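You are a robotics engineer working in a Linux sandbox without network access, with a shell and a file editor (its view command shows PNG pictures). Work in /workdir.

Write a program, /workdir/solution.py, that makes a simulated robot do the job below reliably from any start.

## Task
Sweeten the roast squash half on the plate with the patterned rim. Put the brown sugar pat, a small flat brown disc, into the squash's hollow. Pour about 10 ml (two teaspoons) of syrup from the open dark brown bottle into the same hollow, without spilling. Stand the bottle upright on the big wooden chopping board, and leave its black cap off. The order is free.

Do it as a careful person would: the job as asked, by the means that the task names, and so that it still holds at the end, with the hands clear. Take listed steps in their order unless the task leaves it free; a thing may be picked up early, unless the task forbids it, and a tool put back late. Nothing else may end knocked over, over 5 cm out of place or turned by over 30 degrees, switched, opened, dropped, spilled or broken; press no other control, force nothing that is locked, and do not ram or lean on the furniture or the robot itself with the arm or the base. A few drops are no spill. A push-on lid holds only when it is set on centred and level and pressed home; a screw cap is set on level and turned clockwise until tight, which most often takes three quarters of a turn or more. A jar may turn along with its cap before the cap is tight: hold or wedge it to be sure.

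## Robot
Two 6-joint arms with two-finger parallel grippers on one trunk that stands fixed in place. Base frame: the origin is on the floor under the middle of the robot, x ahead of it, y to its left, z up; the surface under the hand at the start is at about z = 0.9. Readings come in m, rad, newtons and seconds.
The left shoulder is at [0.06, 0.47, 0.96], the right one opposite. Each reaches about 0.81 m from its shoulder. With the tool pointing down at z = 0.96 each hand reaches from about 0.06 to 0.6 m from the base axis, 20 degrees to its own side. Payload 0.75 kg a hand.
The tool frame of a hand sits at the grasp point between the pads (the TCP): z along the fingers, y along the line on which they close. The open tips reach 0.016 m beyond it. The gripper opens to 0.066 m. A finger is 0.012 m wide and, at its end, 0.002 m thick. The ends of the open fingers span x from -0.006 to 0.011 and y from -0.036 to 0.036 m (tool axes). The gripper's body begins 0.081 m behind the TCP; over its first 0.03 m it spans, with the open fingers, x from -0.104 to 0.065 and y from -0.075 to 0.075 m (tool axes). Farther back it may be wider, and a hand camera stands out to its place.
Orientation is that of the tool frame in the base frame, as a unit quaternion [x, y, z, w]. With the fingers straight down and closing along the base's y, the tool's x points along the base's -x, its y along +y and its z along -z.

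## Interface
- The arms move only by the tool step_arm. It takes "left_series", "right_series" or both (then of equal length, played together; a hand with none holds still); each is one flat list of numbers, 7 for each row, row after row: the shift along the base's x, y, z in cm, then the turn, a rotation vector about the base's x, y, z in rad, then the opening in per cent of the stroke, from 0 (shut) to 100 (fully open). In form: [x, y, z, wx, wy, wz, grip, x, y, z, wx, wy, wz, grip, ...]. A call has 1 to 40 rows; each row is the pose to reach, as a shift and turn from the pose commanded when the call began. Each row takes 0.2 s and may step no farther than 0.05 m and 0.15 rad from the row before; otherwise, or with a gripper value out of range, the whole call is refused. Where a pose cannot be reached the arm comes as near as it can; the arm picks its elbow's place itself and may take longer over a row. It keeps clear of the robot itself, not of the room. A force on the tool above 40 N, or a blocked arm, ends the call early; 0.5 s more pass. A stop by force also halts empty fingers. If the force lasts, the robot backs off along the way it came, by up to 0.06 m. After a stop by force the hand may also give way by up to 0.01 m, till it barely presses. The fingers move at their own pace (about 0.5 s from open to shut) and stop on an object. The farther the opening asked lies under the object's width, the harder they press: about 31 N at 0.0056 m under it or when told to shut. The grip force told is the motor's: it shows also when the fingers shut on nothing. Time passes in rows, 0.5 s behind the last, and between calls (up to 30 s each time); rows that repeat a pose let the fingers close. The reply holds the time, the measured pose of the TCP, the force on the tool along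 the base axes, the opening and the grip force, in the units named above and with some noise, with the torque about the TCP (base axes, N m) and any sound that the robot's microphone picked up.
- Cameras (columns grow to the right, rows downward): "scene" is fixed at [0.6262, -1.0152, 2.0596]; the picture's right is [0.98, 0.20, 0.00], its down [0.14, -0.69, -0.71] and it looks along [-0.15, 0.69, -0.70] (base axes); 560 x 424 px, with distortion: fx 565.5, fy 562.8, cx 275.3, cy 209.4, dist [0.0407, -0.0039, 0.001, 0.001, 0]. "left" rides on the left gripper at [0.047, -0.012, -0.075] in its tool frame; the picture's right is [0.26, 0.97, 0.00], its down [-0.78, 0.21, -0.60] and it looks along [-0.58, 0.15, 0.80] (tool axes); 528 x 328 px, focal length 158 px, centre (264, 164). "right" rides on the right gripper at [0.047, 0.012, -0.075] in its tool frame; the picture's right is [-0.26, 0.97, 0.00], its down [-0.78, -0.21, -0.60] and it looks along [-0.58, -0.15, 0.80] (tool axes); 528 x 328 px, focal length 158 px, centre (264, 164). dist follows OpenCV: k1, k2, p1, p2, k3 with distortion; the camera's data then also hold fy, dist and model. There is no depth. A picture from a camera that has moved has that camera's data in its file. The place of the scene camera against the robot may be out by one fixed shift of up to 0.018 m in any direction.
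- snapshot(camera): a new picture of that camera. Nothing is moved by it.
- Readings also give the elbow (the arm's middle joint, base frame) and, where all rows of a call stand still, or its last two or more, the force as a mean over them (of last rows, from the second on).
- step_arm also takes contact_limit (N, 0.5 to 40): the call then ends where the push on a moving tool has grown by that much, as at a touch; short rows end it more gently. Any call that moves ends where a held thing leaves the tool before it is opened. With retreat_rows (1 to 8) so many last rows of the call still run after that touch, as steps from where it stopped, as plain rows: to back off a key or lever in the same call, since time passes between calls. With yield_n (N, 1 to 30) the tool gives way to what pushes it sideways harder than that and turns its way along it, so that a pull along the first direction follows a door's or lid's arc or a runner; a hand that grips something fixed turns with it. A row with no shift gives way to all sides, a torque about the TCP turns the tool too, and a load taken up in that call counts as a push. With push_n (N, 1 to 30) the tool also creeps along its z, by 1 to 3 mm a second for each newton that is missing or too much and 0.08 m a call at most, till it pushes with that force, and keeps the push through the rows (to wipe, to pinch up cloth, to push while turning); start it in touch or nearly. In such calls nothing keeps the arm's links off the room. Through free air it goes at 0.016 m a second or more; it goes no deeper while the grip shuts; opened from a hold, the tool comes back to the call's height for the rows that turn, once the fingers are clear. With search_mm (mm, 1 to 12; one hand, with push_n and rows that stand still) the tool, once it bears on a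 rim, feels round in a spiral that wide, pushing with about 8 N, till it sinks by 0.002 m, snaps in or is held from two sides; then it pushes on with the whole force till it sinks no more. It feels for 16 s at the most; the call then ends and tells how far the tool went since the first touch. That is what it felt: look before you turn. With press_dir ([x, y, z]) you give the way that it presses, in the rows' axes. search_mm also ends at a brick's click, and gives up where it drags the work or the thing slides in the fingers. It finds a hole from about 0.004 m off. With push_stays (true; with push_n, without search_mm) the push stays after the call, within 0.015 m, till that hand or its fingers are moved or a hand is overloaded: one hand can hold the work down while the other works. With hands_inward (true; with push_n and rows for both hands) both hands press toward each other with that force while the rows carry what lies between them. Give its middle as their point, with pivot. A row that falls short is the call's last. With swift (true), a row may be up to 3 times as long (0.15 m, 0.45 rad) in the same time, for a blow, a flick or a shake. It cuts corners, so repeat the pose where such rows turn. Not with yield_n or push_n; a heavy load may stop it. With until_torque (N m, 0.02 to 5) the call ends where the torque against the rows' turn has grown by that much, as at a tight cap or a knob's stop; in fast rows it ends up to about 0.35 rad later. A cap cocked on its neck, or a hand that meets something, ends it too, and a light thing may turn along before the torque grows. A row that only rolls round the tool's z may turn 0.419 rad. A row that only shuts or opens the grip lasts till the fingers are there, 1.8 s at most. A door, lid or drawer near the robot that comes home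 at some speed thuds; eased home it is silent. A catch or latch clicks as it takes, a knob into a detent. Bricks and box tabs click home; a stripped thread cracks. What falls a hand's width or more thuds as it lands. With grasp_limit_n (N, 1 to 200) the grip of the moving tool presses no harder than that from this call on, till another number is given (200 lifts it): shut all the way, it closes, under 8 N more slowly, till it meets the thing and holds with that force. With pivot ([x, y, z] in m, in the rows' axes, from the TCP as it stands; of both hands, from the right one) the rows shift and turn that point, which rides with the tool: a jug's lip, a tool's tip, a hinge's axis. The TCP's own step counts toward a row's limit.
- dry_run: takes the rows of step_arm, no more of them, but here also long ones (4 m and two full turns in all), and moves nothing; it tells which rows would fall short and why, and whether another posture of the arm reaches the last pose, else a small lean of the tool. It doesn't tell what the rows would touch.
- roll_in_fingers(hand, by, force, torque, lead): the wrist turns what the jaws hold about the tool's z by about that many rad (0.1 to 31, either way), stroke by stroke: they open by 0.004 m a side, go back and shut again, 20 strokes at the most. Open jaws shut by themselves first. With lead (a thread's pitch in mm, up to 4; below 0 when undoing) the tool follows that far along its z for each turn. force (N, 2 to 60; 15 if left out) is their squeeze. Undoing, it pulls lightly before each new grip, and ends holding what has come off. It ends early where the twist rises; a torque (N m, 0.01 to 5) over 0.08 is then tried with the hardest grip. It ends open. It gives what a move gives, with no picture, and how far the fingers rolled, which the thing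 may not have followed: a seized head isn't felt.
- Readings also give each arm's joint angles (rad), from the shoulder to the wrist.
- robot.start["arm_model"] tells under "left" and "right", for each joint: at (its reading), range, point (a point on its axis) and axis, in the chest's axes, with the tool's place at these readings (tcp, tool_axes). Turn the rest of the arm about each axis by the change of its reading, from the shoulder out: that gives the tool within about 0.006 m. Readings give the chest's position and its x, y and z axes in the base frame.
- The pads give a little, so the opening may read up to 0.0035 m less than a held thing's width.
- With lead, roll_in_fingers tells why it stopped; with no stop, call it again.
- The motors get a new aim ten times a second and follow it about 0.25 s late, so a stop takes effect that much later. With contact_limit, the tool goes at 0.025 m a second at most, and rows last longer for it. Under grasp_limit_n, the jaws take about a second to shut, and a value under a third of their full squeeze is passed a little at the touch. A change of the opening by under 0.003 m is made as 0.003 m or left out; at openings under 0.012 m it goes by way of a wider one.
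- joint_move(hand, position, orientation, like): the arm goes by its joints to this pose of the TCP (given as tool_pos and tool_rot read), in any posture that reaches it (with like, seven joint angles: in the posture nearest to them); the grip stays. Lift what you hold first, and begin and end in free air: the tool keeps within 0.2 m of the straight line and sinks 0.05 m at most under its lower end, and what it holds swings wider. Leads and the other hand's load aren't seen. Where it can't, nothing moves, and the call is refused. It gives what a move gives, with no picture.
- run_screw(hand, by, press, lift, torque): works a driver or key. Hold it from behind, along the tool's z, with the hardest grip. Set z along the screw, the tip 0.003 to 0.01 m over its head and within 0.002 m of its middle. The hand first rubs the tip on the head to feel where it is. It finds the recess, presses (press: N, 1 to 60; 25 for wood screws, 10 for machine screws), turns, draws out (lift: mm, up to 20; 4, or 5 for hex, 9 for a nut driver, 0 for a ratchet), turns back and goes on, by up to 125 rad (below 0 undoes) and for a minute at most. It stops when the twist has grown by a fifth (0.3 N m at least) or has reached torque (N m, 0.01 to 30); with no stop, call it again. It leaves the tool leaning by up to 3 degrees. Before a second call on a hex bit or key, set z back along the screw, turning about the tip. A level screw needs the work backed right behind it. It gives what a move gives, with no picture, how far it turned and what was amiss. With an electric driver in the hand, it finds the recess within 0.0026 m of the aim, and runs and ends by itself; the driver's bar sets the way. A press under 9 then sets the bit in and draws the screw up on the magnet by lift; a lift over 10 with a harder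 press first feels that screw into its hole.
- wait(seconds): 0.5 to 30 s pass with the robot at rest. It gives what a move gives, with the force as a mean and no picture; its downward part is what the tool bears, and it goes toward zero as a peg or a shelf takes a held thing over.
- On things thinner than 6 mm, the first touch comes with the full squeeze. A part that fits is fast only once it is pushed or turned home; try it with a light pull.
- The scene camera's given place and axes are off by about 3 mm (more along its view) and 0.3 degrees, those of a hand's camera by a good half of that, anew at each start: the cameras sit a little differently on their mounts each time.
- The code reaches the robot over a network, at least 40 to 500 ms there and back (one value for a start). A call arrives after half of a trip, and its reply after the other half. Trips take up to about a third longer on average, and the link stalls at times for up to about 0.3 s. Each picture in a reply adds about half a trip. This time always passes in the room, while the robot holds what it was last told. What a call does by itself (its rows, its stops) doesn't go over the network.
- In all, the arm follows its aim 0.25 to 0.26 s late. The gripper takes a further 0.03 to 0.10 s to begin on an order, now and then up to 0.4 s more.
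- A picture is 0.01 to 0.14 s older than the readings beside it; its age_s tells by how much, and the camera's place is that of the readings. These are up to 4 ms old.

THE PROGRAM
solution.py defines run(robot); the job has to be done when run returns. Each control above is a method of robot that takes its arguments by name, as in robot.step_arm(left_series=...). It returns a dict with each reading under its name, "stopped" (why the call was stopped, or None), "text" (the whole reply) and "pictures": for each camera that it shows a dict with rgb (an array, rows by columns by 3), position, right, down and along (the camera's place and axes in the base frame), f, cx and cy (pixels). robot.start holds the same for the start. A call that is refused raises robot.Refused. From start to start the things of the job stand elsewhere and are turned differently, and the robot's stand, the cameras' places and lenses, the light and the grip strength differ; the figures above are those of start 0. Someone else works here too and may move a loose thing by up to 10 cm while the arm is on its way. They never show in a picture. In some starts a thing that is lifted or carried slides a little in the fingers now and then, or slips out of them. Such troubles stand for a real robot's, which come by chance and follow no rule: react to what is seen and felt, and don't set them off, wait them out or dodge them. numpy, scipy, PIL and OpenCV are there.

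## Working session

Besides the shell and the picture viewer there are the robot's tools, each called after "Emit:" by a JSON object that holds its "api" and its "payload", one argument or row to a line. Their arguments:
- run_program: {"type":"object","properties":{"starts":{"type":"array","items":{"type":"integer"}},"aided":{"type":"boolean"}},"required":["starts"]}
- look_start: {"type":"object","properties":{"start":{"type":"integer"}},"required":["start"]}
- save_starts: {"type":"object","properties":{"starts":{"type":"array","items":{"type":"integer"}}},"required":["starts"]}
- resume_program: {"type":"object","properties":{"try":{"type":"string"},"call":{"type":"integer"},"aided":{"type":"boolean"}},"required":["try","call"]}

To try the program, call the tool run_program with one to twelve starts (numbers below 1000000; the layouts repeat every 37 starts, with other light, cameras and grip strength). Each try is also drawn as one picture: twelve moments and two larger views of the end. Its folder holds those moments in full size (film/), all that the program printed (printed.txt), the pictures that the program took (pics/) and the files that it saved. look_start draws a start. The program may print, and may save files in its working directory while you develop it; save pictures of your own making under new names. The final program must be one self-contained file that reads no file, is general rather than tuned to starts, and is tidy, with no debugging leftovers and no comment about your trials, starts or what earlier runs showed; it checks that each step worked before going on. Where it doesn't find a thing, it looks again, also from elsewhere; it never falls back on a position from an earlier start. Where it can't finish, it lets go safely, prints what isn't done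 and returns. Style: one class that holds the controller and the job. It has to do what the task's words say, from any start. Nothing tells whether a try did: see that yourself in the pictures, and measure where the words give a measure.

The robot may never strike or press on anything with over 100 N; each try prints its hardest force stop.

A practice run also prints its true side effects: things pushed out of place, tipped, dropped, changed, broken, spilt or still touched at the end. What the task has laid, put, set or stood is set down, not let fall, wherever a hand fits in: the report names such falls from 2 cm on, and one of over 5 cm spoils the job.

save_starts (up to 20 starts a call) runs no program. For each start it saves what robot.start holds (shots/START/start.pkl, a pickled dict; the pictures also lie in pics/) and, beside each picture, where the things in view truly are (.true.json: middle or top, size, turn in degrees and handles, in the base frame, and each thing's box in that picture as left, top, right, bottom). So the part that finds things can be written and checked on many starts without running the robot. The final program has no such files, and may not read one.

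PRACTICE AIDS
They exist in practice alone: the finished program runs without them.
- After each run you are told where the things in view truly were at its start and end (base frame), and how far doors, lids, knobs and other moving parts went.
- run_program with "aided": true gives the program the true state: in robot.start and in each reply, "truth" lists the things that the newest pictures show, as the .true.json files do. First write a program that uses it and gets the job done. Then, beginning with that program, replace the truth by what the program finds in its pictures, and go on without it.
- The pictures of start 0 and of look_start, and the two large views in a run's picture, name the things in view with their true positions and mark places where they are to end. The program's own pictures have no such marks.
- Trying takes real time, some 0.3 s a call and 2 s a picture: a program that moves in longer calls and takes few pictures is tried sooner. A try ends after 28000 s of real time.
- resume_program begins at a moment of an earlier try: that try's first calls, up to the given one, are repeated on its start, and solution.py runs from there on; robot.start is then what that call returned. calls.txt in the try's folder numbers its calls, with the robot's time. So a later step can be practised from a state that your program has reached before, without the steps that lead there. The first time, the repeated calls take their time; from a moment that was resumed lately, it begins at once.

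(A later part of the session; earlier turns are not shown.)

```bash
cd /workdir; ls; ls dev runs; wc -l dev/core.py; cat dev/core.py | sed -n 1,420p
```

```text
dev
pics
runs
shots
solution.py
start0
dev:
b1.py
b2.py
base.py
botcal.py
core.py
core_v1.py
dbg.py
e1.py
ed.py
exp1.py
exp2.py
exp3.py
exp4.py
exp5.py
exp6.py
exp7.py
fb.py
fing.py
fingcal.py
full.py
h1.py
held1.py
held2.py
m0.png
m1.png
mk.py
mont.py
off.py
pat1.py
pat2.py
platecal.py
pool1.py
pool2.py
pourlib.py
show.py
t1.py
t2.py
tab.py
views.pkl
vis.py
zoom.py

runs:
002_start0
003_start0
003_start1
004_start0
005_start0
006_start0
007_start0
008_start0
009_start0
009_start2
010_start0
010_start2
011_start13
011_start3
012_start13
012_start3
013_start13
014_start13
015_start0
015_start5
980 dev/core.py
"""Sweeten a roast squash half: pour syrup into its hollow, add the sugar pat, put the bottle on the board."""
from contextlib import suppress
from types import SimpleNamespace

import cv2
import numpy as np
from scipy.spatial.transform import Rotation

UP = np.array([0.0, 0.0, 1.0])
DEG = np.pi / 180

# The robot (metres; tool frame where it concerns a hand).
SHOULDER = {"left": np.array([0.06, 0.47, 0.96]), "right": np.array([0.06, -0.47, 0.96])}
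LENS_PLACE = {"left": np.array([0.047, -0.0124, -0.0755]), "right": np.array([0.047, 0.0124, -0.0755])}
LENS_AXES = {
    "left": np.array([[0.2555, 0.9668, 0], [-0.7763, 0.205, -0.596], [-0.5762, 0.1525, 0.803]]),
    "right": np.array([[-0.2555, 0.9668, 0], [-0.7763, -0.205, -0.596], [-0.5762, -0.1525, 0.803]]),
}
WRIST_REACH, HAND_LENGTH = 0.585, 0.2
PARK = {"left": np.array([0.35, 0.47, 1.2, 43 * DEG, 0]), "right": np.array([0.3, -0.4, 1.13, 65 * DEG, 170 * DEG])}
LOOKOUTS = ((0.32, 15 * DEG), (0.32, 50 * DEG), (0.44, 30 * DEG), (0.44, 60 * DEG))  # reach, bearing toward the middle
STROKE = 0.066
TIP = np.array([0.004, 0.0, 0.016])
# Finger shapes as (x, distance outward from the pad, z): two convex pieces, and the edges that the camera sees.
FINGER_PIECES = (
    np.array([[0, 0, 16.5], [9, 0, 16.5], [9, 2, 16.5], [0, 2, 16.5], [-14, 0, -55], [18, 0, -60],
              [14, 26, -30], [-8, 26, -30]]) / 1000,
    np.array([[14, 24, -28], [-12, 24, -28], [15, 38, -32], [-14, 40, -32], [17, 43, -60], [-20, 45, -55],
              [-20, 0, -55], [18, 0, -70], [-30, 45, -80], [-30, 0, -80]]) / 1000,
)
FINGER_EDGES = np.array([[[8.4, 4.1, 13.7], [12.7, 12.5, -6.8]], [[6.8, 0, 15.7], [2.2, 0, 15.7]],
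                         [[-2.0, 0, 12.2], [-15.9, 3.8, -26.4]]]) / 1000

# The things (metres; heights from what each stands on).
COUNTER = 0.9
PLATE_BAND = ((0.1146, 0.0177), (0.1498, 0.026))  # radius and height of the pattern's inner and outer border
PLATE_PROFILE = np.array([[80, 7], [115, 18], [150, 26], [153, 26], [156, 0]]) / 1000  # radius, height
BOTTLE_PROFILE = np.array([[0, 27.8], [88, 27.8], [100, 26.2], [110, 23.3], [120, 18.6], [130, 13.4],
                           [135, 12.5], [150, 12.5]]) / 1000  # height, radius
BOTTLE_HEIGHT, NECK = BOTTLE_PROFILE[-1]
BOTTLE_RADIUS = BOTTLE_PROFILE[0, 1]
LABEL = (0.027, 0.085)
GRASP_HEIGHT = 0.05
PAT_RADIUS, PAT_HEIGHT = 0.0098, 0.009
HOLLOW_FLOOR = 0.019
GLAZE_RADIUS, GLAZE_LEVEL = 0.0225, 0.024  # the glossy film that the hollow holds from roasting
HOLLOW_FLARE = 0.85  # growth of the hollow's radius with height
SQUASH_TOP = 0.047
BOARD_TOP = 0.038
DOSE = 10.0  # ml
MAP_STEP = 0.004


class Unfinished(Exception):
    """A step of the job could not be done."""


class SquashJob:
    def __init__(self, robot):
        self.robot = robot
        self.state = robot.start
        self.grip = {hand: 100.0 for hand in SHOULDER}
        self.command = {hand: self.pose(hand) for hand in SHOULDER}
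        self.lens_shift = {hand: np.zeros(3) for hand in SHOULDER}
        self.lean = {hand: np.zeros(3) for hand in SHOULDER}
        self.plate = self.hollow = self.board = None
        self.held = None  # the bottle's foot and axis in the left tool frame
        self.origin = {}  # where each hand took what it holds
        self.unsweetened = None  # what the hollow held before the pouring, in ml

    # ------------------------------------------------------------------ geometry

    @staticmethod
    def unit(v):
        return v / np.maximum(np.linalg.norm(v, axis=-1, keepdims=True), 1e-12)

    @staticmethod
    def turn(vector):
        return Rotation.from_rotvec(vector).as_matrix()

    @classmethod
    def outward(cls, hand, point):
        """The level direction from the hand's shoulder to the point."""
        return cls.unit((point[:3] - SHOULDER[hand]) * [1, 1, 0])

    @classmethod
    def axes(cls, hand, pose):
        """Tool axes of a pose (x, y, z, pitch, roll): the fingers lie in the arm's upright plane."""
        out = cls.outward(hand, pose)
        z = out * np.cos(pose[3]) - UP * np.sin(pose[3])
        y = np.cross(UP, out)
        return np.column_stack([np.cross(y, z), y, z]) @ cls.turn(UP * pose[4])

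    @classmethod
    def steepest(cls, hand, point, limit):
        """The steepest pitch up to the limit at which the hand reaches the point with some bend left in the elbow."""
        for pitch in np.arange(limit, 0, -DEG):
            wrist = point - HAND_LENGTH * (cls.outward(hand, point) * np.cos(pitch) - UP * np.sin(pitch))
            if np.linalg.norm(wrist - SHOULDER[hand]) < WRIST_REACH:
                break
        return pitch

    # ------------------------------------------------------------------ motion

    def pose(self, hand):
        """The pose (x, y, z, pitch, roll) that the motors read."""
        place = np.array(self.state[hand + "_tool_pos"])
        axes = Rotation.from_quat(self.state[hand + "_tool_rot"]).as_matrix()
        pitch = np.arctan2(-axes[2, 2], axes[:, 2] @ self.outward(hand, place))
        rest = self.axes(hand, np.r_[place, pitch, 0]).T @ axes
        return np.r_[place, pitch, np.arctan2(rest[1, 0], rest[0, 0])]

    def swing(self, hand, pose):
        """Go through free air by the joints; this also makes the commanded pose exactly known."""
        quaternion = Rotation.from_matrix(self.axes(hand, pose)).as_quat()
        self.state = self.robot.joint_move(hand=hand, position=pose[:3].tolist(), orientation=quaternion.tolist())
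        self.command[hand] = self.pose(hand) if self.state["stopped"] else np.array(pose)

    def play(self, hand, poses, **options):
        """Command these poses, one a row. Returns why the arm stopped, or None."""
        for first in range(0, len(poses), 40):
            start = self.command[hand]
            back = self.axes(hand, start).T
            rows = []
            for pose in poses[first:first + 40]:
                turn = Rotation.from_matrix(self.axes(hand, pose) @ back).as_rotvec()
                rows += np.r_[(pose[:3] - start[:3]) * 100, turn, self.grip[hand]].tolist()
            self.state = self.robot.step_arm(**{hand + "_series": rows}, **options)
            self.command[hand] = np.array(pose)
            if self.state["stopped"]:
                self.command[hand] = self.pose(hand)
                return self.state["stopped"]
        return None

    def path(self, hand, start, goal, speed, spin=0.5):
        """Rows from start to goal that ease in and out; speed in m/s, spin in rad/s."""
        step = goal - start
        swept = np.linalg.norm(self.outward(hand, goal) - self.outward(hand, start)) * 1.3
        seconds = max(np.linalg.norm(step[:3]) / speed, (np.hypot(step[3], step[4]) + swept) / spin)
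        count = int(seconds * 1.3 / 0.2) + 1
        share = np.arange(1, count + 1) / count
        return list(start + np.outer(share - 0.3 * np.sin(2 * np.pi * share) / (2 * np.pi), step))

    def move(self, hand, goal, speed=0.15, spin=0.5, within=0.004, tries=4):
        """Bring the read pose to the goal; the soft joints' error is taken out in a few more calls."""
        start = self.command[hand]
        stopped = self.play(hand, self.path(hand, start, start + goal - self.pose(hand), speed, spin))
        for _ in range(tries):
            error = goal - self.pose(hand)
            if stopped or np.linalg.norm(error * [1, 1, 1, 0.1, 0.1]) < within:
                break
            stopped = self.play(hand, [self.command[hand] + np.clip(0.8 * error, -0.02, 0.02)])
        if stopped:
            raise Unfinished(stopped)

    def shift(self, hand, back, up, speed=0.06):
        """Move the hand toward its shoulder and upward."""
        pose = self.pose(hand)
        self.move(hand, pose + np.r_[up * UP - back * self.outward(hand, pose), 0, 0], speed, tries=0)

    def touch_down(self, hand, depth):
        """Lower the hand by at most this depth till it bears on something. Returns whether it does."""
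        lowest = self.pose(hand)[2] - depth
        for _ in range(8):
            height = self.pose(hand)[2]
            rows = [self.command[hand] - [0, 0, drop, 0, 0] for drop in np.arange(0.001, height - lowest + 0.004, 0.001)]
            stopped = rows and self.play(hand, rows, contact_limit=4)
            self.note("touch", stopped, height, self.pose(hand)[2], self.state[hand + "_force"])
            if not stopped:
                return False
            if height - self.pose(hand)[2] < 0.0008:
                return True
        return False

    def set_grip(self, hand, width, **options):
        self.grip[hand] = float(np.clip(100 * width / STROKE, 0, 100))
        self.play(hand, [self.command[hand]] * 3, **options)
        return self.state[hand + "_gripper_width"]

    # ------------------------------------------------------------------ cameras

    def view(self, name, picture):
        """A picture with its camera's pose; for a hand also the tool's pose and where the fingers hide the room."""
        u, _, v = np.linalg.svd(np.array([picture["right"], picture["down"], picture["along"]]))
        view = SimpleNamespace(
            name=name, rgb=np.asarray(picture["rgb"], np.float32), eye=np.array(picture["position"], float), axes=u @ v,
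            focal=np.array([picture["f"], picture.get("fy", picture["f"])]), dist=picture.get("dist"),
            centre=np.array([picture["cx"], picture["cy"]]) - 0.5, clear=np.ones(picture["rgb"].shape[:2], np.uint8))
        if name == "scene":
            return view
        view.tool = view.axes.T @ LENS_AXES[name]
        view.tcp = view.eye - view.tool @ LENS_PLACE[name]
        view.eye += view.tool @ self.lens_shift[name]
        for side in (-1, 1):
            for piece in FINGER_PIECES:
                points = (piece + [0, self.state[name + "_gripper_width"] / 2, 0]) * [1, side, 1]
                self.hide(view, view.tcp + points @ view.tool.T, 5)
        self.tip_view(view, self.lean[name])
        return view

    def look(self, name):
        return self.view(name, self.robot.snapshot(camera=name)["pictures"][name])

    def tip_view(self, view, vector):
        """Turn a hand's view about its TCP."""
        turn = self.turn(vector)
        view.eye = view.tcp + turn @ (view.eye - view.tcp)
        view.axes = view.axes @ turn.T
        view.tool = turn @ view.tool

    def hide(self, view, points, margin):
        """Leave the outline of these points, and some pixels round it, out of all searches."""
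        hull = cv2.convexHull(np.clip(self.project(view, points), -5000, 5000).astype(np.int32))
        cv2.fillPoly(view.clear, [hull], 0)
        cv2.polylines(view.clear, [hull], True, 0, 2 * margin + 1)

    @staticmethod
    def project(view, points):
        local = (points - view.eye) @ view.axes.T
        flat = local[..., :2] / np.maximum(local[..., 2:], 1e-3)
        if view.dist is not None:
            k1, k2, p1, p2, k3 = view.dist
            x, y = flat[..., 0], flat[..., 1]
            r = np.minimum(x * x + y * y, 2)
            gain = 1 + r * (k1 + r * (k2 + r * k3))
            flat = np.stack([x * gain + 2 * p1 * x * y + p2 * (r + 2 * x * x),
                             y * gain + p1 * (r + 2 * y * y) + 2 * p2 * x * y], -1)
        return flat * view.focal + view.centre

    @staticmethod
    def sample(image, pixels, smooth=True):
        """Image values at an array of pixels (rows by columns by 2); zero outside."""
        pixels = np.clip(pixels, -10, 2000).astype(np.float32)
        mode = cv2.INTER_LINEAR if smooth else cv2.INTER_NEAREST
        return np.concatenate([cv2.remap(image, pixels[i:i + 30000], None, mode) for i in range(0, len(pixels), 30000)])

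    @staticmethod
    def blur(image, sigma):
        return cv2.GaussianBlur(image, (0, 0), sigma)

    @staticmethod
    def grid(centre, spans, step):
        ticks = [np.arange(-round(span / step), round(span / step) + 1) * step for span in spans]
        return centre + np.stack(np.meshgrid(*ticks), -1).reshape(-1, 3)

    def overhead(self, view, centre, span, step):
        """A level square as the view shows it: its points, their colours, and whether each is in sight."""
        points = self.grid(centre, (span, span, 0), step)
        points = points.reshape(2 * round(span / step) + 1, -1, 3)
        pixels = self.project(view, points)
        return points, self.sample(view.rgb, pixels), self.sample(view.clear, pixels, False) > 0

    @staticmethod
    def ground(tones):
        """The usual tone of the paler of these points."""
        return np.median(tones[tones[:, 1] >= np.percentile(tones[:, 1], 55)], 0)

    # ------------------------------------------------------------------ fitting outlines to pictures
    # An outline is a set of points on a thing's edges, each with the normal of the plane through the eye and the
    # edge. The normal points to the brighter side.

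    def edge_pixels(self, view, outline):
        points, normals = outline
        return self.project(view, points), self.unit(normals @ view.axes[:2].T)

    def contrast(self, view, shade, outline, gap):
        """For each of many outlines: how much brighter the picture is on the side that should be, point by point."""
        pixels, across = self.edge_pixels(view, outline)
        sides = [pixels + gap * across, pixels - gap * across]
        bright, dark = (self.sample(shade, side) for side in sides)
        seen = self.sample(view.clear, sides[0], False) & self.sample(view.clear, sides[1], False)
        return (bright - dark) / (bright + dark + 20) * seen, seen

    def nearest_edges(self, view, shade, outline, reach):
        """Where each point's edge really lies, within reach pixels; and whether there is one."""
        pixels, across = self.edge_pixels(view, outline)
        steps = np.arange(-reach - 1.5, reach + 1.6, 0.5)
        lines = pixels[:, None] + steps[:, None] * across[:, None]
        values = self.sample(self.blur(shade, 0.5 + reach / 10), lines)
        rise, steps = values[:, 4:] - values[:, :-4], steps[2:-2]
        best = np.argmax((rise * np.exp(-0.3 * (steps / reach) ** 2))[:, 1:-1], 1) + 1
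        a, b, c = (rise[np.arange(len(best)), best + k] for k in (-1, 0, 1))
        offset = steps[best] + 0.5 * np.clip(0.5 * (a - c) / np.minimum(a - 2 * b + c, -1e-6), -1, 1)
        seen = self.sample(view.clear, lines, False).all(1)
        return pixels + offset[:, None] * across, across, seen, seen & (b > 10)

    def align(self, view, shade, model, spread, reaches):
        """Find the numbers, near zero by the given spread, for which model(numbers) lies on the picture's edges.

        Returns them with the share of the visible points that have an edge, and the number of such points."""
        spread = np.array(spread)
        numbers = np.zeros(len(spread))
        for reach in reaches:
            targets, across, seen, found = self.nearest_edges(view, shade, model(numbers), reach)

            def misses(trial):
                return ((self.project(view, model(trial)[0]) - targets) * across).sum(1)

            for _ in range(4):
                miss = misses(numbers)
                slopes = np.column_stack([(misses(numbers + 0.01 * step) - miss) / 0.01 for step in np.diag(spread)])
                weighted = slopes.T * found / (1 + (3 * miss / reach) ** 2) / reach
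                numbers = numbers - spread * np.linalg.solve(weighted @ slopes + np.eye(len(spread)),
                                                             weighted @ miss + numbers / spread)
        slack = np.maximum(0.0009 * view.focal[0] / np.linalg.norm(model(numbers)[0] - view.eye, axis=1), 1)
        hits = np.sum(found & (np.abs(misses(numbers)) < slack))
        return numbers, hits / max(seen.sum(), 1), hits

    def fit_round(self, view, shade, outline_of, foot, axis, shift, tilt, reaches):
        """Fit a round thing's place and axis, trusting the guess by shift (m) and tilt (rad)."""
        first = self.unit(np.cross(axis, view.axes[0] + 0.3 * view.axes[2]))
        sideways = np.array([first, np.cross(axis, first)])

        def placed(numbers):
            return foot + numbers[:3], self.unit(axis + numbers[3:] @ sideways)

        numbers, share, hits = self.align(view, shade, lambda n: outline_of(view.eye, *placed(n)),
                                          np.r_[np.ones(3) * shift, tilt, tilt], reaches)
        foot, axis = placed(numbers)
        return SimpleNamespace(foot=foot, axis=axis, share=share, hits=hits)

    def circle_outline(self, eye, centre, axis, radius, count, sign):
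        """A circle that is brighter outside (sign 1) or inside (sign -1)."""
        first = self.unit(np.cross(axis, [1.0, 0, 0]))
        angles = np.arange(count)[:, None] * 2 * np.pi / count
        radial = np.cos(angles) * first + np.sin(angles) * np.cross(axis, first)
        points = centre[..., None, :] + radius * radial
        return points, sign * np.cross(points - eye, np.cross(axis, radial))

    def plate_outline(self, eye, foot, axis, count=120):
        rings = [self.circle_outline(eye, foot + height * axis, axis, radius, count, sign)
                 for (radius, height), sign in zip(PLATE_BAND, (-1, 1))]
        return tuple(np.concatenate(part, -2) for part in zip(*rings))

    def bottle_outline(self, eye, foot, axis, count=16):
        """The label's lower and upper border, the mouth's rim, and both flanks of the dark glass."""
        arc = np.linspace(-0.85, 0.85, count)
        flank = np.r_[np.linspace(0.007, 0.023, count // 3), np.linspace(0.09, 0.146, count)]
        heights = np.r_[np.repeat(LABEL, count), np.full(count // 2, BOTTLE_HEIGHT), flank, flank]
        round_by = np.r_[arc, arc, arc[::2], np.ones(len(flank)), -np.ones(len(flank))]
        ring = np.r_[np.ones(count), -np.ones(count), np.ones(count // 2), np.zeros(2 * len(flank))]
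        radii = np.interp(heights, *BOTTLE_PROFILE.T)
        slopes = (np.interp(heights + 0.002, *BOTTLE_PROFILE.T) - np.interp(heights - 0.002, *BOTTLE_PROFILE.T)) / 0.004
        to_eye = eye - foot
        above = (to_eye @ axis)[..., None]
        distance = np.linalg.norm(to_eye - above * axis, axis=-1, keepdims=True) + 1e-6
        front = ((to_eye - above * axis) / distance)[..., None, :]
        angles = round_by * np.arccos(np.clip((radii + slopes * (above - heights)) / distance, -1, 1))
        angles = angles + np.pi * ((heights == BOTTLE_HEIGHT) & (above > BOTTLE_HEIGHT))
        radial = np.cos(angles)[..., None] * front + np.sin(angles)[..., None] * np.cross(axis, front)
        points = foot[..., None, :] + heights[:, None] * axis + radii[:, None] * radial
        planes = np.cross(points - eye, np.cross(axis, radial))
        planes *= (np.sign(planes @ axis) * ring)[..., None]
        return points, np.where(ring[:, None] == 0, radial - slopes[:, None] * axis, planes)

    # ------------------------------------------------------------------ finding things

    def calibrate_lens(self, view):
        """Measure how a hand's camera sits on its mount, from the edges of the open fingers."""
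        points, normals = [], []
        for side in (-1, 1):
            for (start, end), count in zip((FINGER_EDGES + [0, STROKE / 2, 0]) * [1, side, 1], (12, 6, 12)):
                normal = np.cross(start - LENS_PLACE[view.name], end - start)
                normal *= np.sign(normal @ (start - [0.003, side * (STROKE / 2 + 0.004), 0]))
                points += list(np.linspace(start, end, count))
                normals += [normal] * count
        points, normals = np.array(points), np.array(normals) @ view.tool.T
        whole = SimpleNamespace(**{**vars(view), "clear": np.ones_like(view.clear)})
        shift, share, _ = self.align(whole, view.rgb.max(2), lambda n: (view.tcp + (points - n) @ view.tool.T, normals),
                                     [0.002] * 3, (8, 5, 3, 2))
        if share > 0.6:
            self.lens_shift[view.name] = self.lens_shift[view.name] + shift
        return share > 0.6

    def level_view(self, view, found):
        """A thing known to stand upright tells how the hand truly leans: correct the view and the thing's place."""
        error = np.cross(found.axis, UP)
        self.lean[view.name] = self.lean[view.name] + error
        self.tip_view(view, error)
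        found.foot = view.tcp + self.turn(error) @ (found.foot - view.tcp)
        found.axis = UP

    def find_plate(self, view, near, span, least=70):
        """The middle of the plate's foot, or None; at least so many points of its pattern's borders must be seen."""
        shade = view.rgb.min(2)
        scale = view.focal[0] / np.linalg.norm(near - view.eye)
        feet = self.grid(near, (span, span, 0), 0.008)
        score, _ = self.contrast(view, self.blur(shade, 0.004 * scale), self.plate_outline(view.eye, feet, UP, 72),
                                 0.009 * scale)
        foot = feet[np.argmax(np.minimum(score, 0.25).sum(1))]
        if view.name == "scene":
            found = self.fit_round(view, shade, self.plate_outline, foot, UP, 0.012, 0.005, (5, 3, 2, 2))
        else:
            found = self.fit_round(view, shade, self.plate_outline, foot, UP, 0.015, 0.01 + least / 1200, (14, 10, 7, 4, 3, 2))
        self.note("plate", view.name, found.foot, found.share, found.hits)
        if found.share < 0.6 or found.hits < least:
            return None
        if view.name != "scene":
            self.level_view(view, found)
        return found.foot

    def find_pat(self, view, near, span):
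        """The middle of the pat's underside, or None: a brown spot of its size, alone on a pale ground."""
        points, rgb, seen = self.overhead(view, near + PAT_HEIGHT / 2 * UP, span + 0.03, 0.001)
        if seen.sum() < 500:
            return None
        tone = np.log(self.blur(rgb, 1) + 8)
        relative = tone - self.ground(tone[seen])
        brown = seen & (relative[..., 1] < -0.35) & (relative @ [3, -2, -1] > 0.45)
        count, labels, stats, middles = cv2.connectedComponentsWithStats(
            cv2.morphologyEx(brown.astype(np.uint8), cv2.MORPH_OPEN, np.ones((5, 5))))
        best, least = None, 1.1
        for label in range(1, count):
            column, row = np.round(middles[label]).astype(int)
            if not 80 < stats[label, cv2.CC_STAT_AREA] < 900 or min(row, column, len(seen) - 1 - max(row, column)) < 26:
                continue
            window = np.s_[row - 26:row + 27, column - 26:column + 27]
            distance = np.linalg.norm(points[window] - points[row, column], axis=-1)
            ring = seen[window] & (distance > 0.018) & (distance < 0.026)
            if ring.sum() < 300 or not seen[window][distance < 0.008].all():
```

```bash
cd /workdir; cat runs/015_start0/notes.txt | cut -c1-260; echo ------; cat runs/015_start0/printed.txt
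```

```text
[4.2 c3 p2] spot [ 0.282  -0.389   0.9045] 0.0172 0.0192 -0.9922 0.2282 0.1968 1.0 0.0 0.2124
[4.2 c3 p2] spot [ 0.557  -0.261   0.9045] 0.0219 0.0369 -0.9958 0.6354 0.0392 0.6456 0.0967 3.0664
[4.2 c3 p2] spot [ 0.389  -0.215   0.9045] 0.0089 0.0226 -0.5512 0.1019 0.019 0.4541 0.1928 2.4596
[4.2 c3 p2] spot [ 0.417  -0.194   0.9045] 0.0086 0.0152 -0.8436 0.2491 0.1285 0.5606 0.0552 1.5065
[4.2 c3 p2] spot [ 0.329  -0.166   0.9045] 0.0124 0.0221 -1.0999 0.3061 0.2719 0.4991 0.1507 1.4591
[4.2 c3 p2] spot [ 0.291  -0.158   0.9045] 0.0114 0.0211 -0.8125 0.2003 0.1658 0.7122 0.2941 2.2112
[4.2 c3 p2] spot [ 0.556  -0.085   0.9045] 0.0106 0.0282 -0.6916 0.1412 0.0802 0.7626 0.2734 2.4407
[4.2 c3 p2] spot [ 0.286  -0.082   0.9045] 0.0117 0.0215 -1.2066 0.2853 0.2223 0.3613 0.0991 1.3474
[4.2 c3 p2] spot [ 0.532  -0.061   0.9045] 0.0118 0.023 -1.0923 0.24 0.1798 0.4711 0.2016 1.7048
[4.2 c3 p2] spot [ 0.652  -0.05    0.9045] 0.0217 0.0327 -0.7648 0.4131 0.032 0.6369 0.0135 1.9298
[4.2 c3 p2] spot [ 0.26   -0.049   0.9045] 0.0112 0.0235 -0.6204 0.1271 0.0103 0.4422 0.3294 2.8792
[4.2 c3 p2] spot [0.311  0.012  0.9045] 0.0211 0.0326 -0.8516 0.2281 0.2745 0.4135 0.1874 1.9549
[4.2 c3 p2] spot [0.643  0.018  0.9045] 0.0168 0.0403 -0.3459 0.1686 0.1168 1.0 0.0595 2.1773
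[4.2 c3 p2] spot [0.486  0.029  0.9045] 0.0199 0.0394 -0.7786 0.2501 0.314 0.5389 0.1844 2.2755
[4.2 c3 p2] spot [0.525  0.025  0.9045] 0.0125 0.0283 -0.8996 0.2478 0.1056 0.6543 0.3231 2.4558
[4.2 c3 p2] spot [0.399  0.051  0.9045] 0.0146 0.0242 -1.0006 0.2836 0.2113 0.5419 0.2218 1.6668
[4.2 c3 p2] spot [0.426  0.081  0.9045] 0.0144 0.027 -0.9651 0.2483 0.121 0.5818 0.3777 2.7012
[4.2 c3 p2] spot [0.44   0.129  0.9045] 0.0173 0.0497 -1.4077 0.1521 0.1461 0.5505 0.2058 3.0548
[4.2 c3 p2] spot [0.442  0.145  0.9045] 0.0107 0.0407 -0.7837 0.067 0.0513 0.5514 0.3556 3.4623
[4.2 c3 p2] spot [0.431  0.203  0.9045] 0.007 0.0224 -0.5125 0.1004 0.0459 0.6402 0.2561 2.7548
[4.2 c4 p3] plate scene [ 0.4133 -0.0894  0.9082] 0.8583 206
[9.9 c6 p4] plate right [ 0.4134 -0.1007  0.9007] 0.9512 156
[9.9 c6 p4] hollow [ 0.4085 -0.0946  0.9253] 0.8125 39 0.0004 38 48
[14.7 c8 p5] spot [ 0.281  -0.4029  0.9045] 0.0155 0.0189 -0.975 0.2521 0.2037 1.0 0.0 0.2367
[14.7 c8 p5] pat 0 [ 0.2808 -0.4031  0.9   ] 0.0143
[16.1 c10 p6] spot [ 0.2808 -0.4031  0.9045] 0.0168 0.0191 -0.9383 0.2541 0.2156 1.0 0.0 0.1606
[16.1 c10 p6] pat 1 [ 0.2804 -0.4033  0.9   ] 0.0004
[18.0 c13 p7] spot [ 0.2804 -0.4023  0.9045] 0.0166 0.02 -1.1089 0.2465 0.2172 0.9792 0.0 0.2305
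[18.0 c13 p7] pat 2 [ 0.2804 -0.4026  0.9   ] 0.0007
[21.9 c15 p7] touch stopped in row 11 (right hand) 0.9242 0.9162 [2.3, 1.0, -1.3]
[23.4 c16 p7] touch stopped in row 4 (right hand): 0.9162 0.9163 [4.0, -2.5, -2.1]
[24.2 c17 p7] down [-0.0018  0.0002  0.0015  0.0136  0.0112] [2.6, -0.5, -6.3]
[27.1 c18 p7] shut 0.0164 2.6
[35.9 c23 p8] plate right [ 0.4093 -0.098   0.8991] 0.9634 79
[35.9 c23 p8] hollow [ 0.4089 -0.0996  0.923 ] 0.8571 18 -0.0008 26 26
[35.9 c23 p8] lay [ 0.4089 -0.0996  0.918 ] [ 0.0004 -0.005  -0.0023]
[39.6 c28 p9] plate right [ 0.4079 -0.0997  0.8993] 0.9125 73
[39.6 c28 p9] hollow [ 0.409  -0.0995  0.9233] 1.0 24 -0.0013 27 27
[39.6 c28 p9] lay [ 0.409  -0.0995  0.9183] [0.0001 0.0001 0.0003]
[52.6 c37 p10] plate right [ 0.4046 -0.0956  0.8996] 0.976 163
[52.6 c37 p10] hollow [ 0.4071 -0.0942  0.9252] 0.9583 46 0.0011 38 48
[52.6 c37 p10] patspot 1.885
[53.8 c39 p11] boardspot [0.712 0.47  0.938] 0.1136 0.176 0.652
[59.2 c43 p13] bottle 0 [0.4382 0.125  0.8967] [-0.0054  0.0206  0.0054] 0.0119 [-1.5856  1.056   0.    ]
[62.6 c46 p14] bottle 1 [0.4403 0.1021 0.9004] [-0.0036  0.0207 -0.0054] 0.0124 [-0.6863  1.544   0.    ]
[65.1 c49 p15] bottle 1 [0.4313 0.1137 0.9004] [ 0.0094 -0.0105 -0.0016] 0.0007 [-2.9306  0.4713  0.    ]
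[67.2 c51 p16] bottle 2 [0.4301 0.1159 0.9002] [ 0.0004 -0.0026 -0.0006] 0.0015 [-1.2564  1.3146  0.    ]
[68.9 c53 p17] bottle 3 [0.4304 0.1169 0.9005] [-0.0007 -0.0012 -0.0003] 0.0013 [-0.8038  1.7387  0.    ]
[70.8 c55 p18] bottle 4 [0.4299 0.1176 0.9008] [ 0.0015 -0.0007 -0.0009] 0.0006 [-0.7265  1.5413  0.    ]
[74.5 c58 p19] held 0.6197 44 [0.0442 0.0016 0.0205] [-0.8491 -0.0121 -0.5281]
[74.5 c59 p20] plate right [ 0.4068 -0.0943  0.9011] 0.9824 167
[74.5 c59 p20] hollow [ 0.4073 -0.0943  0.9251] 0.8958 43 0.0011 38 48
[80.5 c62 p21] held 0.68 51 [0.0472 0.0004 0.017 ] [-0.8846  0.0114 -0.4662]
[80.5 c62 p21] plate left [ 0.4061 -0.1015  0.8977] 0.9655 56
[80.5 c62 p21] aim [ 0.0004 -0.008  -0.0037] [-0.9787  1.2367  0.    ]
[84.2 c65 p22] held 0.6575 48 [0.0471 0.0008 0.017 ] [-0.885  -0.0084 -0.4654]
[84.2 c65 p22] plate left [ 0.4047 -0.1024  0.8997] 0.9545 21
[84.2 c65 p22] aim [-0.0025 -0.0087 -0.0009] [-1.2757  1.4109  0.    ]
[89.0 c70 p24] pour 68.0 -0.1559
[90.0 c72 p25] pour 70.0 -0.1922
[90.9 c74 p26] pour 72.0 -0.056
[91.9 c76 p27] pour 74.0 -0.1643
[92.8 c78 p28] pour 76.0 -0.1963
[93.8 c80 p29] pour 77.625 -0.246
[94.8 c82 p30] pour 78.9453 -0.2344
[95.8 c84 p31] pour 80.0181 -0.2592
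[96.8 c86 p32] pour 80.8897 -0.2991
[97.8 c88 p33] pour 81.5979 -0.2879
[98.8 c90 p34] pour 82.1733 -0.204
[99.7 c92 p35] pour 82.6733 -0.2609
[100.7 c94 p36] pour 83.1733 -0.1602
[101.6 c96 p37] pour 83.6733 -0.2012
[102.6 c98 p38] pour 84.1733 -0.1959
[103.5 c100 p39] pour 84.6733 -0.1685
[104.5 c102 p40] pour 85.1733 -0.1768
[105.5 c104 p41] pour 85.6733 -0.2363
[106.5 c106 p42] pour 86.1733 -0.2126
[107.4 c108 p43] pour 86.6733 -0.002
[108.4 c110 p44] pour 87.1733 0.4632
[109.4 c112 p45] pour 87.6733 1.1112
[110.4 c114 p46] pour 88.1733 1.7721
[111.4 c116 p47] pour 88.6733 2.9793
[112.4 c118 p48] pour 89.1733 4.5465
[113.4 c120 p49] pour 89.6733 6.2939
[114.5 c122 p50] pour 90.1733 8.5493
[117.9 c125 p51] poured 10.8636
[129.9 c131 p52] boardspot [0.712 0.47  0.938] 0.1136 0.176 0.652
[137.6 c134 p53] held 0.5493 39 [ 0.0491 -0.0001  0.0135] [-0.9005 -0.0124 -0.4346]
[146.4 c140 p54] held 0.7042 50 [ 0.0466 -0.0011  0.0174] [-0.8751  0.0089 -0.4838]
[152.2 c143 p54] touch stopped in row 6 (left hand):  1.0155 1.0151 [1.0, -0.9, -1.6]
[152.2 c143 p54] landed True [-0.0026 -0.0004  0.0279 -0.0206  0.0015]
[158.1 c147 p55] stands None [0.7094 0.4696 0.9659]
[160.9 c148 p55] TROUBLE put_bottle_away ['the bottle does not stand where it was put']
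[168.9 c155 p56] boardspot [0.708 0.33  0.938] 0.0983 0.1327 0.663
[185.2 c164 p61] TROUBLE put_bottle_away ['the bottle was not found']
[196.4 c171 p62] boardspot [0.704 0.334 0.938] 0.0935 0.1361 0.6582
[212.4 c180 p67] TROUBLE put_bottle_away ['the bottle was not found']
------
Not done: the bottle does not stand on the board (the bottle was not found).
```

```bash
cd /workdir; sed -n 420,700p dev/core.py
```

```text
            if ring.sum() < 300 or not seen[window][distance < 0.008].all():
                continue
            local = tone[window] - self.ground(tone[window][ring])
            red, green, blue = local[distance < 0.005].mean(0)
            spot = points[window][(labels[window] == label) & (local[..., 1] < 0.42 * green)]
            if len(spot) < 80:
                continue
            width, length = 4 * np.sqrt(np.linalg.eigvalsh(np.cov(spot[:, :2].T)))
            pale, clutter = (local[ring][:, 1] > -0.35).mean(), brown[window][ring].mean()
            misfit = np.linalg.norm([(width - 0.017) / 0.007, (length - 0.02) / 0.012, (green + 1) / 0.6, clutter / 0.15,
                                     (red - green - 0.26) / 0.16, (green - blue - 0.2) / 0.18, (1 - pale) / 0.8])
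            self.note("spot", points[row, column], width, length, green, red - green, green - blue, pale, clutter, misfit)
            if misfit < least:
                best, least = spot.mean(0) - PAT_HEIGHT / 2 * UP, misfit
        return best

    def flesh_shade(self, view):
        """How yellow the picture is: the squash's flesh is bright in this, glaze and syrup are dark."""
        return 3 * np.maximum(view.rgb[..., 1] - view.rgb[..., 2], 0)

    def find_hollow(self, view, near, span):
        """The middle of the hollow's floor, or None: a dark disc with yellow flesh round it."""
        shade, rise = self.flesh_shade(view), (GLAZE_LEVEL - HOLLOW_FLOOR) * UP
        scale = view.focal[0] / np.linalg.norm(near - view.eye)
        places = self.grid(near + rise, (span, span, 0), 0.004)
        score, seen = self.contrast(view, self.blur(shade, 0.002 * scale),
                                    self.circle_outline(view.eye, places, UP, 1.15 * GLAZE_RADIUS, 24, 1), 0.006 * scale)
        place = places[np.argmax(np.minimum(score, 0.3).sum(1) / np.maximum(seen.sum(1), 14))]
        numbers, share, hits = self.align(
            view, shade, lambda n: self.circle_outline(view.eye, place + [n[0], n[1], 0], UP, 1.05 * GLAZE_RADIUS + n[2], 48, 1),
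            [0.005, 0.005, 0.002], np.maximum(np.array([0.006, 0.004, 0.003]) * scale, 2))
        place = place + [*numbers[:2], 0]
        pixels = self.project(view, self.circle_outline(view.eye, place + 0.01 * UP, UP, 0.031, 48, 1)[0])[None]
        red, green, blue = self.sample(view.rgb, pixels)[self.sample(view.clear, pixels, False) > 0].T
        yellow = np.sum((blue < 0.5 * red) & (green - blue > 0.12 * red))
        self.note("hollow", place, share, hits, numbers[2], yellow, len(red))
        return place - rise if share > 0.45 and hits > 14 and yellow > 0.7 * len(red) else None

    def locate_hollow(self, view):
        """Bring the places of the plate and the hollow up to date from a view of the right hand."""
        plate = self.find_plate(view, self.plate, 0.12)
        if plate is not None:
            self.hollow, self.plate = self.hollow + plate - self.plate, plate
        hollow = self.find_hollow(view, self.hollow, 0.02)
        if hollow is None:
            hollow = self.find_hollow(view, np.r_[self.plate[:2], self.hollow[2]], 0.07)
        if hollow is not None:
            self.hollow = hollow
        return hollow is not None

    def pool_volume(self, view):
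        """The millilitres of syrup in the hollow, from how wide the pool has spread up the flaring wall."""
        centre = self.hollow + (GLAZE_LEVEL - HOLLOW_FLOOR) * UP
        (_, _, depth), share, _ = self.align(
            view, self.flesh_shade(view),
            lambda n: self.circle_outline(view.eye, centre + n + 0.002 * UP, UP, GLAZE_RADIUS + HOLLOW_FLARE * (n[2] + 0.002), 96, 1),
            [0.001, 0.001, 0.004], (8, 5, 3, 2, 2))
        radius = GLAZE_RADIUS + HOLLOW_FLARE * (depth + 0.002)
        return 1e6 * np.pi * (radius ** 3 - GLAZE_RADIUS ** 3) / (3 * HOLLOW_FLARE) if share > 0.3 else None

    @staticmethod
    def bottle_shade(view, distance):
        """The picture's green, with the label's print and stripes wiped out."""
        size = 2 * int(0.0025 * view.focal[0] / distance) + 1
        return cv2.morphologyEx(view.rgb[..., 1], cv2.MORPH_CLOSE, cv2.getStructuringElement(cv2.MORPH_ELLIPSE, (size, size)))

    def bottle_score(self, view, shade, feet, axis, gap):
        """How well the picture shows a bottle at each of these places: label borders and flanks must all be there."""
        score, _ = self.contrast(view, self.blur(shade, gap / 2), self.bottle_outline(view.eye, feet, axis, 8), gap)
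        score = np.minimum(score, 0.4)
        parts = [score[:, :8], score[:, 8:16], score[:, 20:30], score[:, 30:]]
        means = np.array([part.mean(1) for part in parts])
        return means.mean(0) + means[:2].min(0)

    def find_bottle(self, view, near, span):
        """The middle of the standing bottle's foot, or None."""
        feet = self.grid(near, (span, span, 0), 0.005)
        scale = view.focal[0] / np.linalg.norm(near + 0.06 * UP - view.eye)
        score = self.bottle_score(view, view.rgb[..., 1], feet, UP, 0.007 * scale)
        fixed = view.name == "scene"
        fits = []
        for _ in range(5):
            peak = feet[np.argmax(score)]
            score[np.linalg.norm(feet - peak, axis=1) < 0.025] = -np.inf
            scale = view.focal[0] / np.linalg.norm(peak + 0.06 * UP - view.eye)
            close = self.grid(peak, (0.018, 0.018, 0 if fixed else 0.012), 0.003)
            shade = self.bottle_shade(view, view.focal[0] / scale)
            peak = close[np.argmax(self.bottle_score(view, shade, close, UP, 0.004 * scale))]
            reaches = np.maximum(np.array([0.004, 0.003, 0.002, 0.001]) * scale, 2)
            fits.append(self.fit_round(view, shade, self.bottle_outline, peak, UP,
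                                       (0.008, 0.008, 0.0005 if fixed else 0.008), 0.005 if fixed else 0.05, reaches))
            if fits[-1].hits > 55 and fits[-1].share > 0.7:
                break
        found = max(fits, key=lambda fit: fit.hits)
        if found.share < 0.55 or found.hits < 38:
            return None
        if not fixed:
            self.level_view(view, found)
        return found.foot

    def find_held_bottle(self, view):
        """Measure how the bottle sits in the left hand; it may have slid or swivelled between the pads."""
        shade = self.bottle_shade(view, 0.06)
        guesses = []
        for angle in np.arange(-20, 61, 4) * DEG:
            axis, aside = view.tool @ [-np.cos(angle), 0, -np.sin(angle)], view.tool @ [-np.sin(angle), 0, np.cos(angle)]
            feet = np.array([view.tcp - height * axis + depth * aside for height in np.arange(0.02, 0.11, 0.002)
                             for depth in np.arange(-0.016, 0.013, 0.002)])
            score = self.bottle_score(view, shade, feet, axis, 5)
            guesses.append((score.max(), feet[np.argmax(score)], axis))
        guesses.sort(key=lambda guess: -guess[0])
        guesses.insert(0, (0, view.tcp + view.tool @ self.held.foot, view.tool @ self.held.axis))
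        found = max((self.fit_round(view, shade, self.bottle_outline, foot, axis, 0.003, 0.05, (8, 6, 4, 3, 2))
                     for _, foot, axis in guesses[:5]), key=lambda fit: fit.hits)
        self.note("held", found.share, found.hits, view.tool.T @ (found.foot - view.tcp), view.tool.T @ found.axis)
        if found.share < 0.4 or found.hits < 25:
            return False
        self.held = SimpleNamespace(foot=view.tool.T @ (found.foot - view.tcp), axis=view.tool.T @ found.axis)
        return True

    def map_board(self, view):
        """A level map at the board's height: its points, and their distances from all but bare wood and from tall things."""
        points, rgb, seen = self.overhead(view, SHOULDER["left"] * [1, 1, 0] + [0.6, 0, COUNTER + BOARD_TOP], 0.48, MAP_STEP)
        tone = np.log(self.blur(view.rgb, 0.7) + 8) - self.ground(np.log(rgb[seen] + 8))
        red, green, blue = np.moveaxis(tone, -1, 0)
        wood = (view.clear > 0) & (red - green > 0.16) & (red - green < 0.8) & (green - blue > 0.08) & (green > -1.5)
        on_map = self.sample(wood * -green, self.project(view, points), False)
        if np.count_nonzero(on_map) > 1000:
            wood &= -green < np.median(on_map[on_map != 0]) + 0.4
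        layers = [cv2.medianBlur(self.sample(wood.astype(np.uint8), self.project(view, points + height * UP), False), 3)
                  for height in np.arange(0, 0.11, 0.02)]
        bare = MAP_STEP * cv2.distanceTransform(np.pad(layers[0], 1), cv2.DIST_L2, 5)[1:-1, 1:-1]
        top = np.zeros_like(layers[0])
        if bare.max() > 0.03:
            cv2.fillPoly(top, [cv2.convexHull(cv2.findNonZero((bare > 0.025).astype(np.uint8)))], 1)
        hidden = cv2.morphologyEx(1 - np.max(layers, 0), cv2.MORPH_OPEN, np.ones((3, 3)))
        tall = hidden & cv2.dilate(top, np.ones((9, 9))) & seen
        return SimpleNamespace(points=points, bare=bare, open=MAP_STEP * cv2.distanceTransform(1 - tall, cv2.DIST_L2, 5))

    def board_spot(self, bare):
        """The best place for the bottle, or None: on bare wood, in reach, with room for the hand behind it."""
        points = self.board.points
        reach = np.linalg.norm((points - SHOULDER["left"])[..., :2], axis=-1)
        out = (points - SHOULDER["left"])[..., :2] / reach[..., None]
        cells = (points - points[0, 0])[..., :2] / MAP_STEP
        room = np.min([self.sample(self.board.open, cells - back * out / MAP_STEP) for back in np.arange(0, 0.25, 0.03)], 0)
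        score = np.minimum(np.minimum(bare / 0.11, (room - 0.045) / 0.11), 1) * (reach < 0.73) - 0.3 * np.abs(reach - 0.6)
        best = np.unravel_index(np.argmax(score), score.shape)
        self.note("boardspot", points[best], bare[best], room[best], reach[best])
        return points[best] if bare[best] > 0.05 and room[best] > 0.09 and reach[best] < 0.73 else None

    def seek(self, hand, name, find):
        """Look for a thing with the scene camera, then with the hand's camera from one place after another."""
        side = np.sign(SHOULDER[hand][1])
        near = np.array([0.42, 0.15 * side, COUNTER])
        place = find(self.look("scene"), near, 0.35)
        for reach, bearing in LOOKOUTS:
            if place is not None:
                break
            point = SHOULDER[hand] + [reach * np.cos(bearing), -side * reach * np.sin(bearing), 0.22]
            self.move(hand, np.r_[point, 60 * DEG, PARK[hand][4]], tries=0)
            place = find(self.look(hand), near, 0.35)
        if place is None:
            raise Unfinished(f"the {name} was not found")
        return place

    def find_squash(self):
        """Find the plate and the hollow on it, unless their places are known."""
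        if self.plate is None:
            self.plate = self.seek("right", "plate", self.find_plate)
            self.hollow = self.plate + HOLLOW_FLOOR * UP
            self.move("right", self.watch_pose(0.15, 0.25), tries=0)
            self.locate_hollow(self.look("right"))

    def watch_hollow(self):
        """Put the right hand's camera close over the hollow, a little to the side, and return what it sees."""
        self.find_squash()
        for _ in range(4):
            goal = self.watch_pose(0.09, 0.145)
            if np.linalg.norm((goal - self.pose("right"))[:3]) > 0.012:
                self.move("right", goal, 0.1, tries=1)
            view, before = self.look("right"), self.hollow
            if self.locate_hollow(view) and np.linalg.norm(self.hollow - before) < 0.012:
                return view
        self.plate = None
        raise Unfinished("the squash's hollow was not found")

    def watch_pose(self, back, height):
        """The right hand's pose that has its camera this far behind and above the hollow."""
        pose = np.r_[self.hollow - back * self.outward("right", self.hollow) + height * UP, 35 * DEG, PARK["right"][4]]
        pose[:3] -= self.axes("right", pose) @ LENS_PLACE["right"]
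        return pose

    # ------------------------------------------------------------------ the sugar pat

    def true_axes(self, hand, pose):
        return self.turn(self.lean[hand]) @ self.axes(hand, pose)

    def holds(self, hand):
        low, high = (0.04, 0.06) if hand == "left" else (0.006, 0.025)
        return self.grip[hand] == 0 and low < self.state[hand + "_gripper_width"] < high

    def tip_pose(self, point):
        """The right hand's pose, from above, that puts the middle of its fingertips at the point."""
        pose = np.r_[point, self.steepest("right", point + 0.02 * UP, 76 * DEG), PARK["right"][4]]
        pose[:3] -= self.true_axes("right", pose) @ TIP
        return pose

    def take_pat(self, pat):
        """Come down on the pat step by step, looking anew before each, and pinch it lightly."""
        heights = (0.1, 0.05, 0.018)
        stage = 0
        for _ in range(12):
            self.move("right", self.tip_pose(pat + heights[stage] * UP), within=0.002 if stage == 2 else 0.008)
            seen = self.find_pat(self.look("right"), pat, 0.13)
            if seen is None:
                raise Unfinished("the sugar pat was lost from sight")
            seen[2] = COUNTER + np.interp(np.linalg.norm((seen - self.plate)[:2]), *PLATE_PROFILE.T)
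            moved, pat = np.linalg.norm(seen - pat), seen
            self.note("pat", stage, pat, moved)
            stage = 0 if moved > 0.03 else stage + (moved < 0.005 or stage < 2)
            if stage == len(heights):
                break
        else:
            raise Unfinished("the hand did not come to rest over the sugar pat")
        self.grip["right"] = 100 * 0.042 / STROKE
        self.move("right", self.tip_pose(pat + 0.01 * UP), 0.03, within=0.0015, tries=2)
        self.touch_down("right", 0.022)
        self.play("right", [self.command["right"] + [0, 0, 0.002, 0, 0]])
        self.origin["right"] = self.pose("right")
        self.note("down", self.pose("right") - self.tip_pose(pat), self.state["right_force"])
        self.set_grip("right", 0, grasp_limit_n=4)
        self.note("shut", self.state["right_gripper_width"], self.state["right_grasp_force"])
        if not self.holds("right"):
            raise Unfinished("the fingers missed the sugar pat")
        self.shift("right", 0, 0.047)

    def lay_pat(self):
        """Carry the pat low over the hollow, centre it by the camera and set it down."""
        aside = (self.pose("right")[:3] - self.hollow) * [1, 1, 0]
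        if np.linalg.norm(aside) > 0.12:
            self.move("right", self.tip_pose(self.hollow + 0.1 * self.unit(aside) + 0.047 * UP), 0.1, tries=0)
        for _ in range(6):
            self.move("right", self.tip_pose(self.hollow + 0.047 * UP), 0.08, within=0.002)
            if not self.holds("right"):
                raise Unfinished("the sugar pat slipped out of the fingers")
            view, before = self.look("right"), self.hollow
            self.hide(view, self.grid(view.tcp + view.tool @ (TIP - 0.004 * UP), (0.009, 0.009, 0.0045), 0.0045), 2)
            if not self.locate_hollow(view):
                self.plate = None
                raise Unfinished("the squash's hollow was lost from sight")
            self.note("lay", self.hollow, self.hollow - before)
            if np.linalg.norm(self.hollow - before) < 0.004:
                break
        self.move("right", self.tip_pose(self.hollow + 0.008 * UP), 0.03, within=0.002, tries=2)
        self.set_grip("right", self.state["right_gripper_width"] + 0.008)
        self.shift("right", 0, 0.06, 0.04)
        self.set_grip("right", STROKE)

    def shows_pat(self, view):
        """Whether the pat's matt top stands out of the dark glaze in the hollow."""
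        points, rgb, seen = self.overhead(view, self.hollow + 0.008 * UP, 0.02, 0.001)
        distance = np.linalg.norm((points - self.hollow)[..., :2], axis=-1)
        green = rgb[..., 1] + 5
        spot = cv2.erode(self.blur(green, 1), np.ones((6, 6)))[seen & (distance < 0.014)]
        self.note("patspot", spot.max() / np.percentile(green[distance < 0.02], 25))
        return spot.size > 0 and spot.max() > 1.3 * np.percentile(green[distance < 0.02], 25)

    def add_pat(self):
        if not self.holds("right"):
            if "right" in self.origin and self.shows_pat(self.watch_hollow()):
                return
            self.park("right")
            pat = self.seek("right", "sugar pat", self.find_pat)
            self.find_squash()
            self.take_pat(pat)
        self.find_squash()
        self.lay_pat()
        if not self.shows_pat(self.watch_hollow()):
            raise Unfinished("the sugar pat does not show in the hollow")
```

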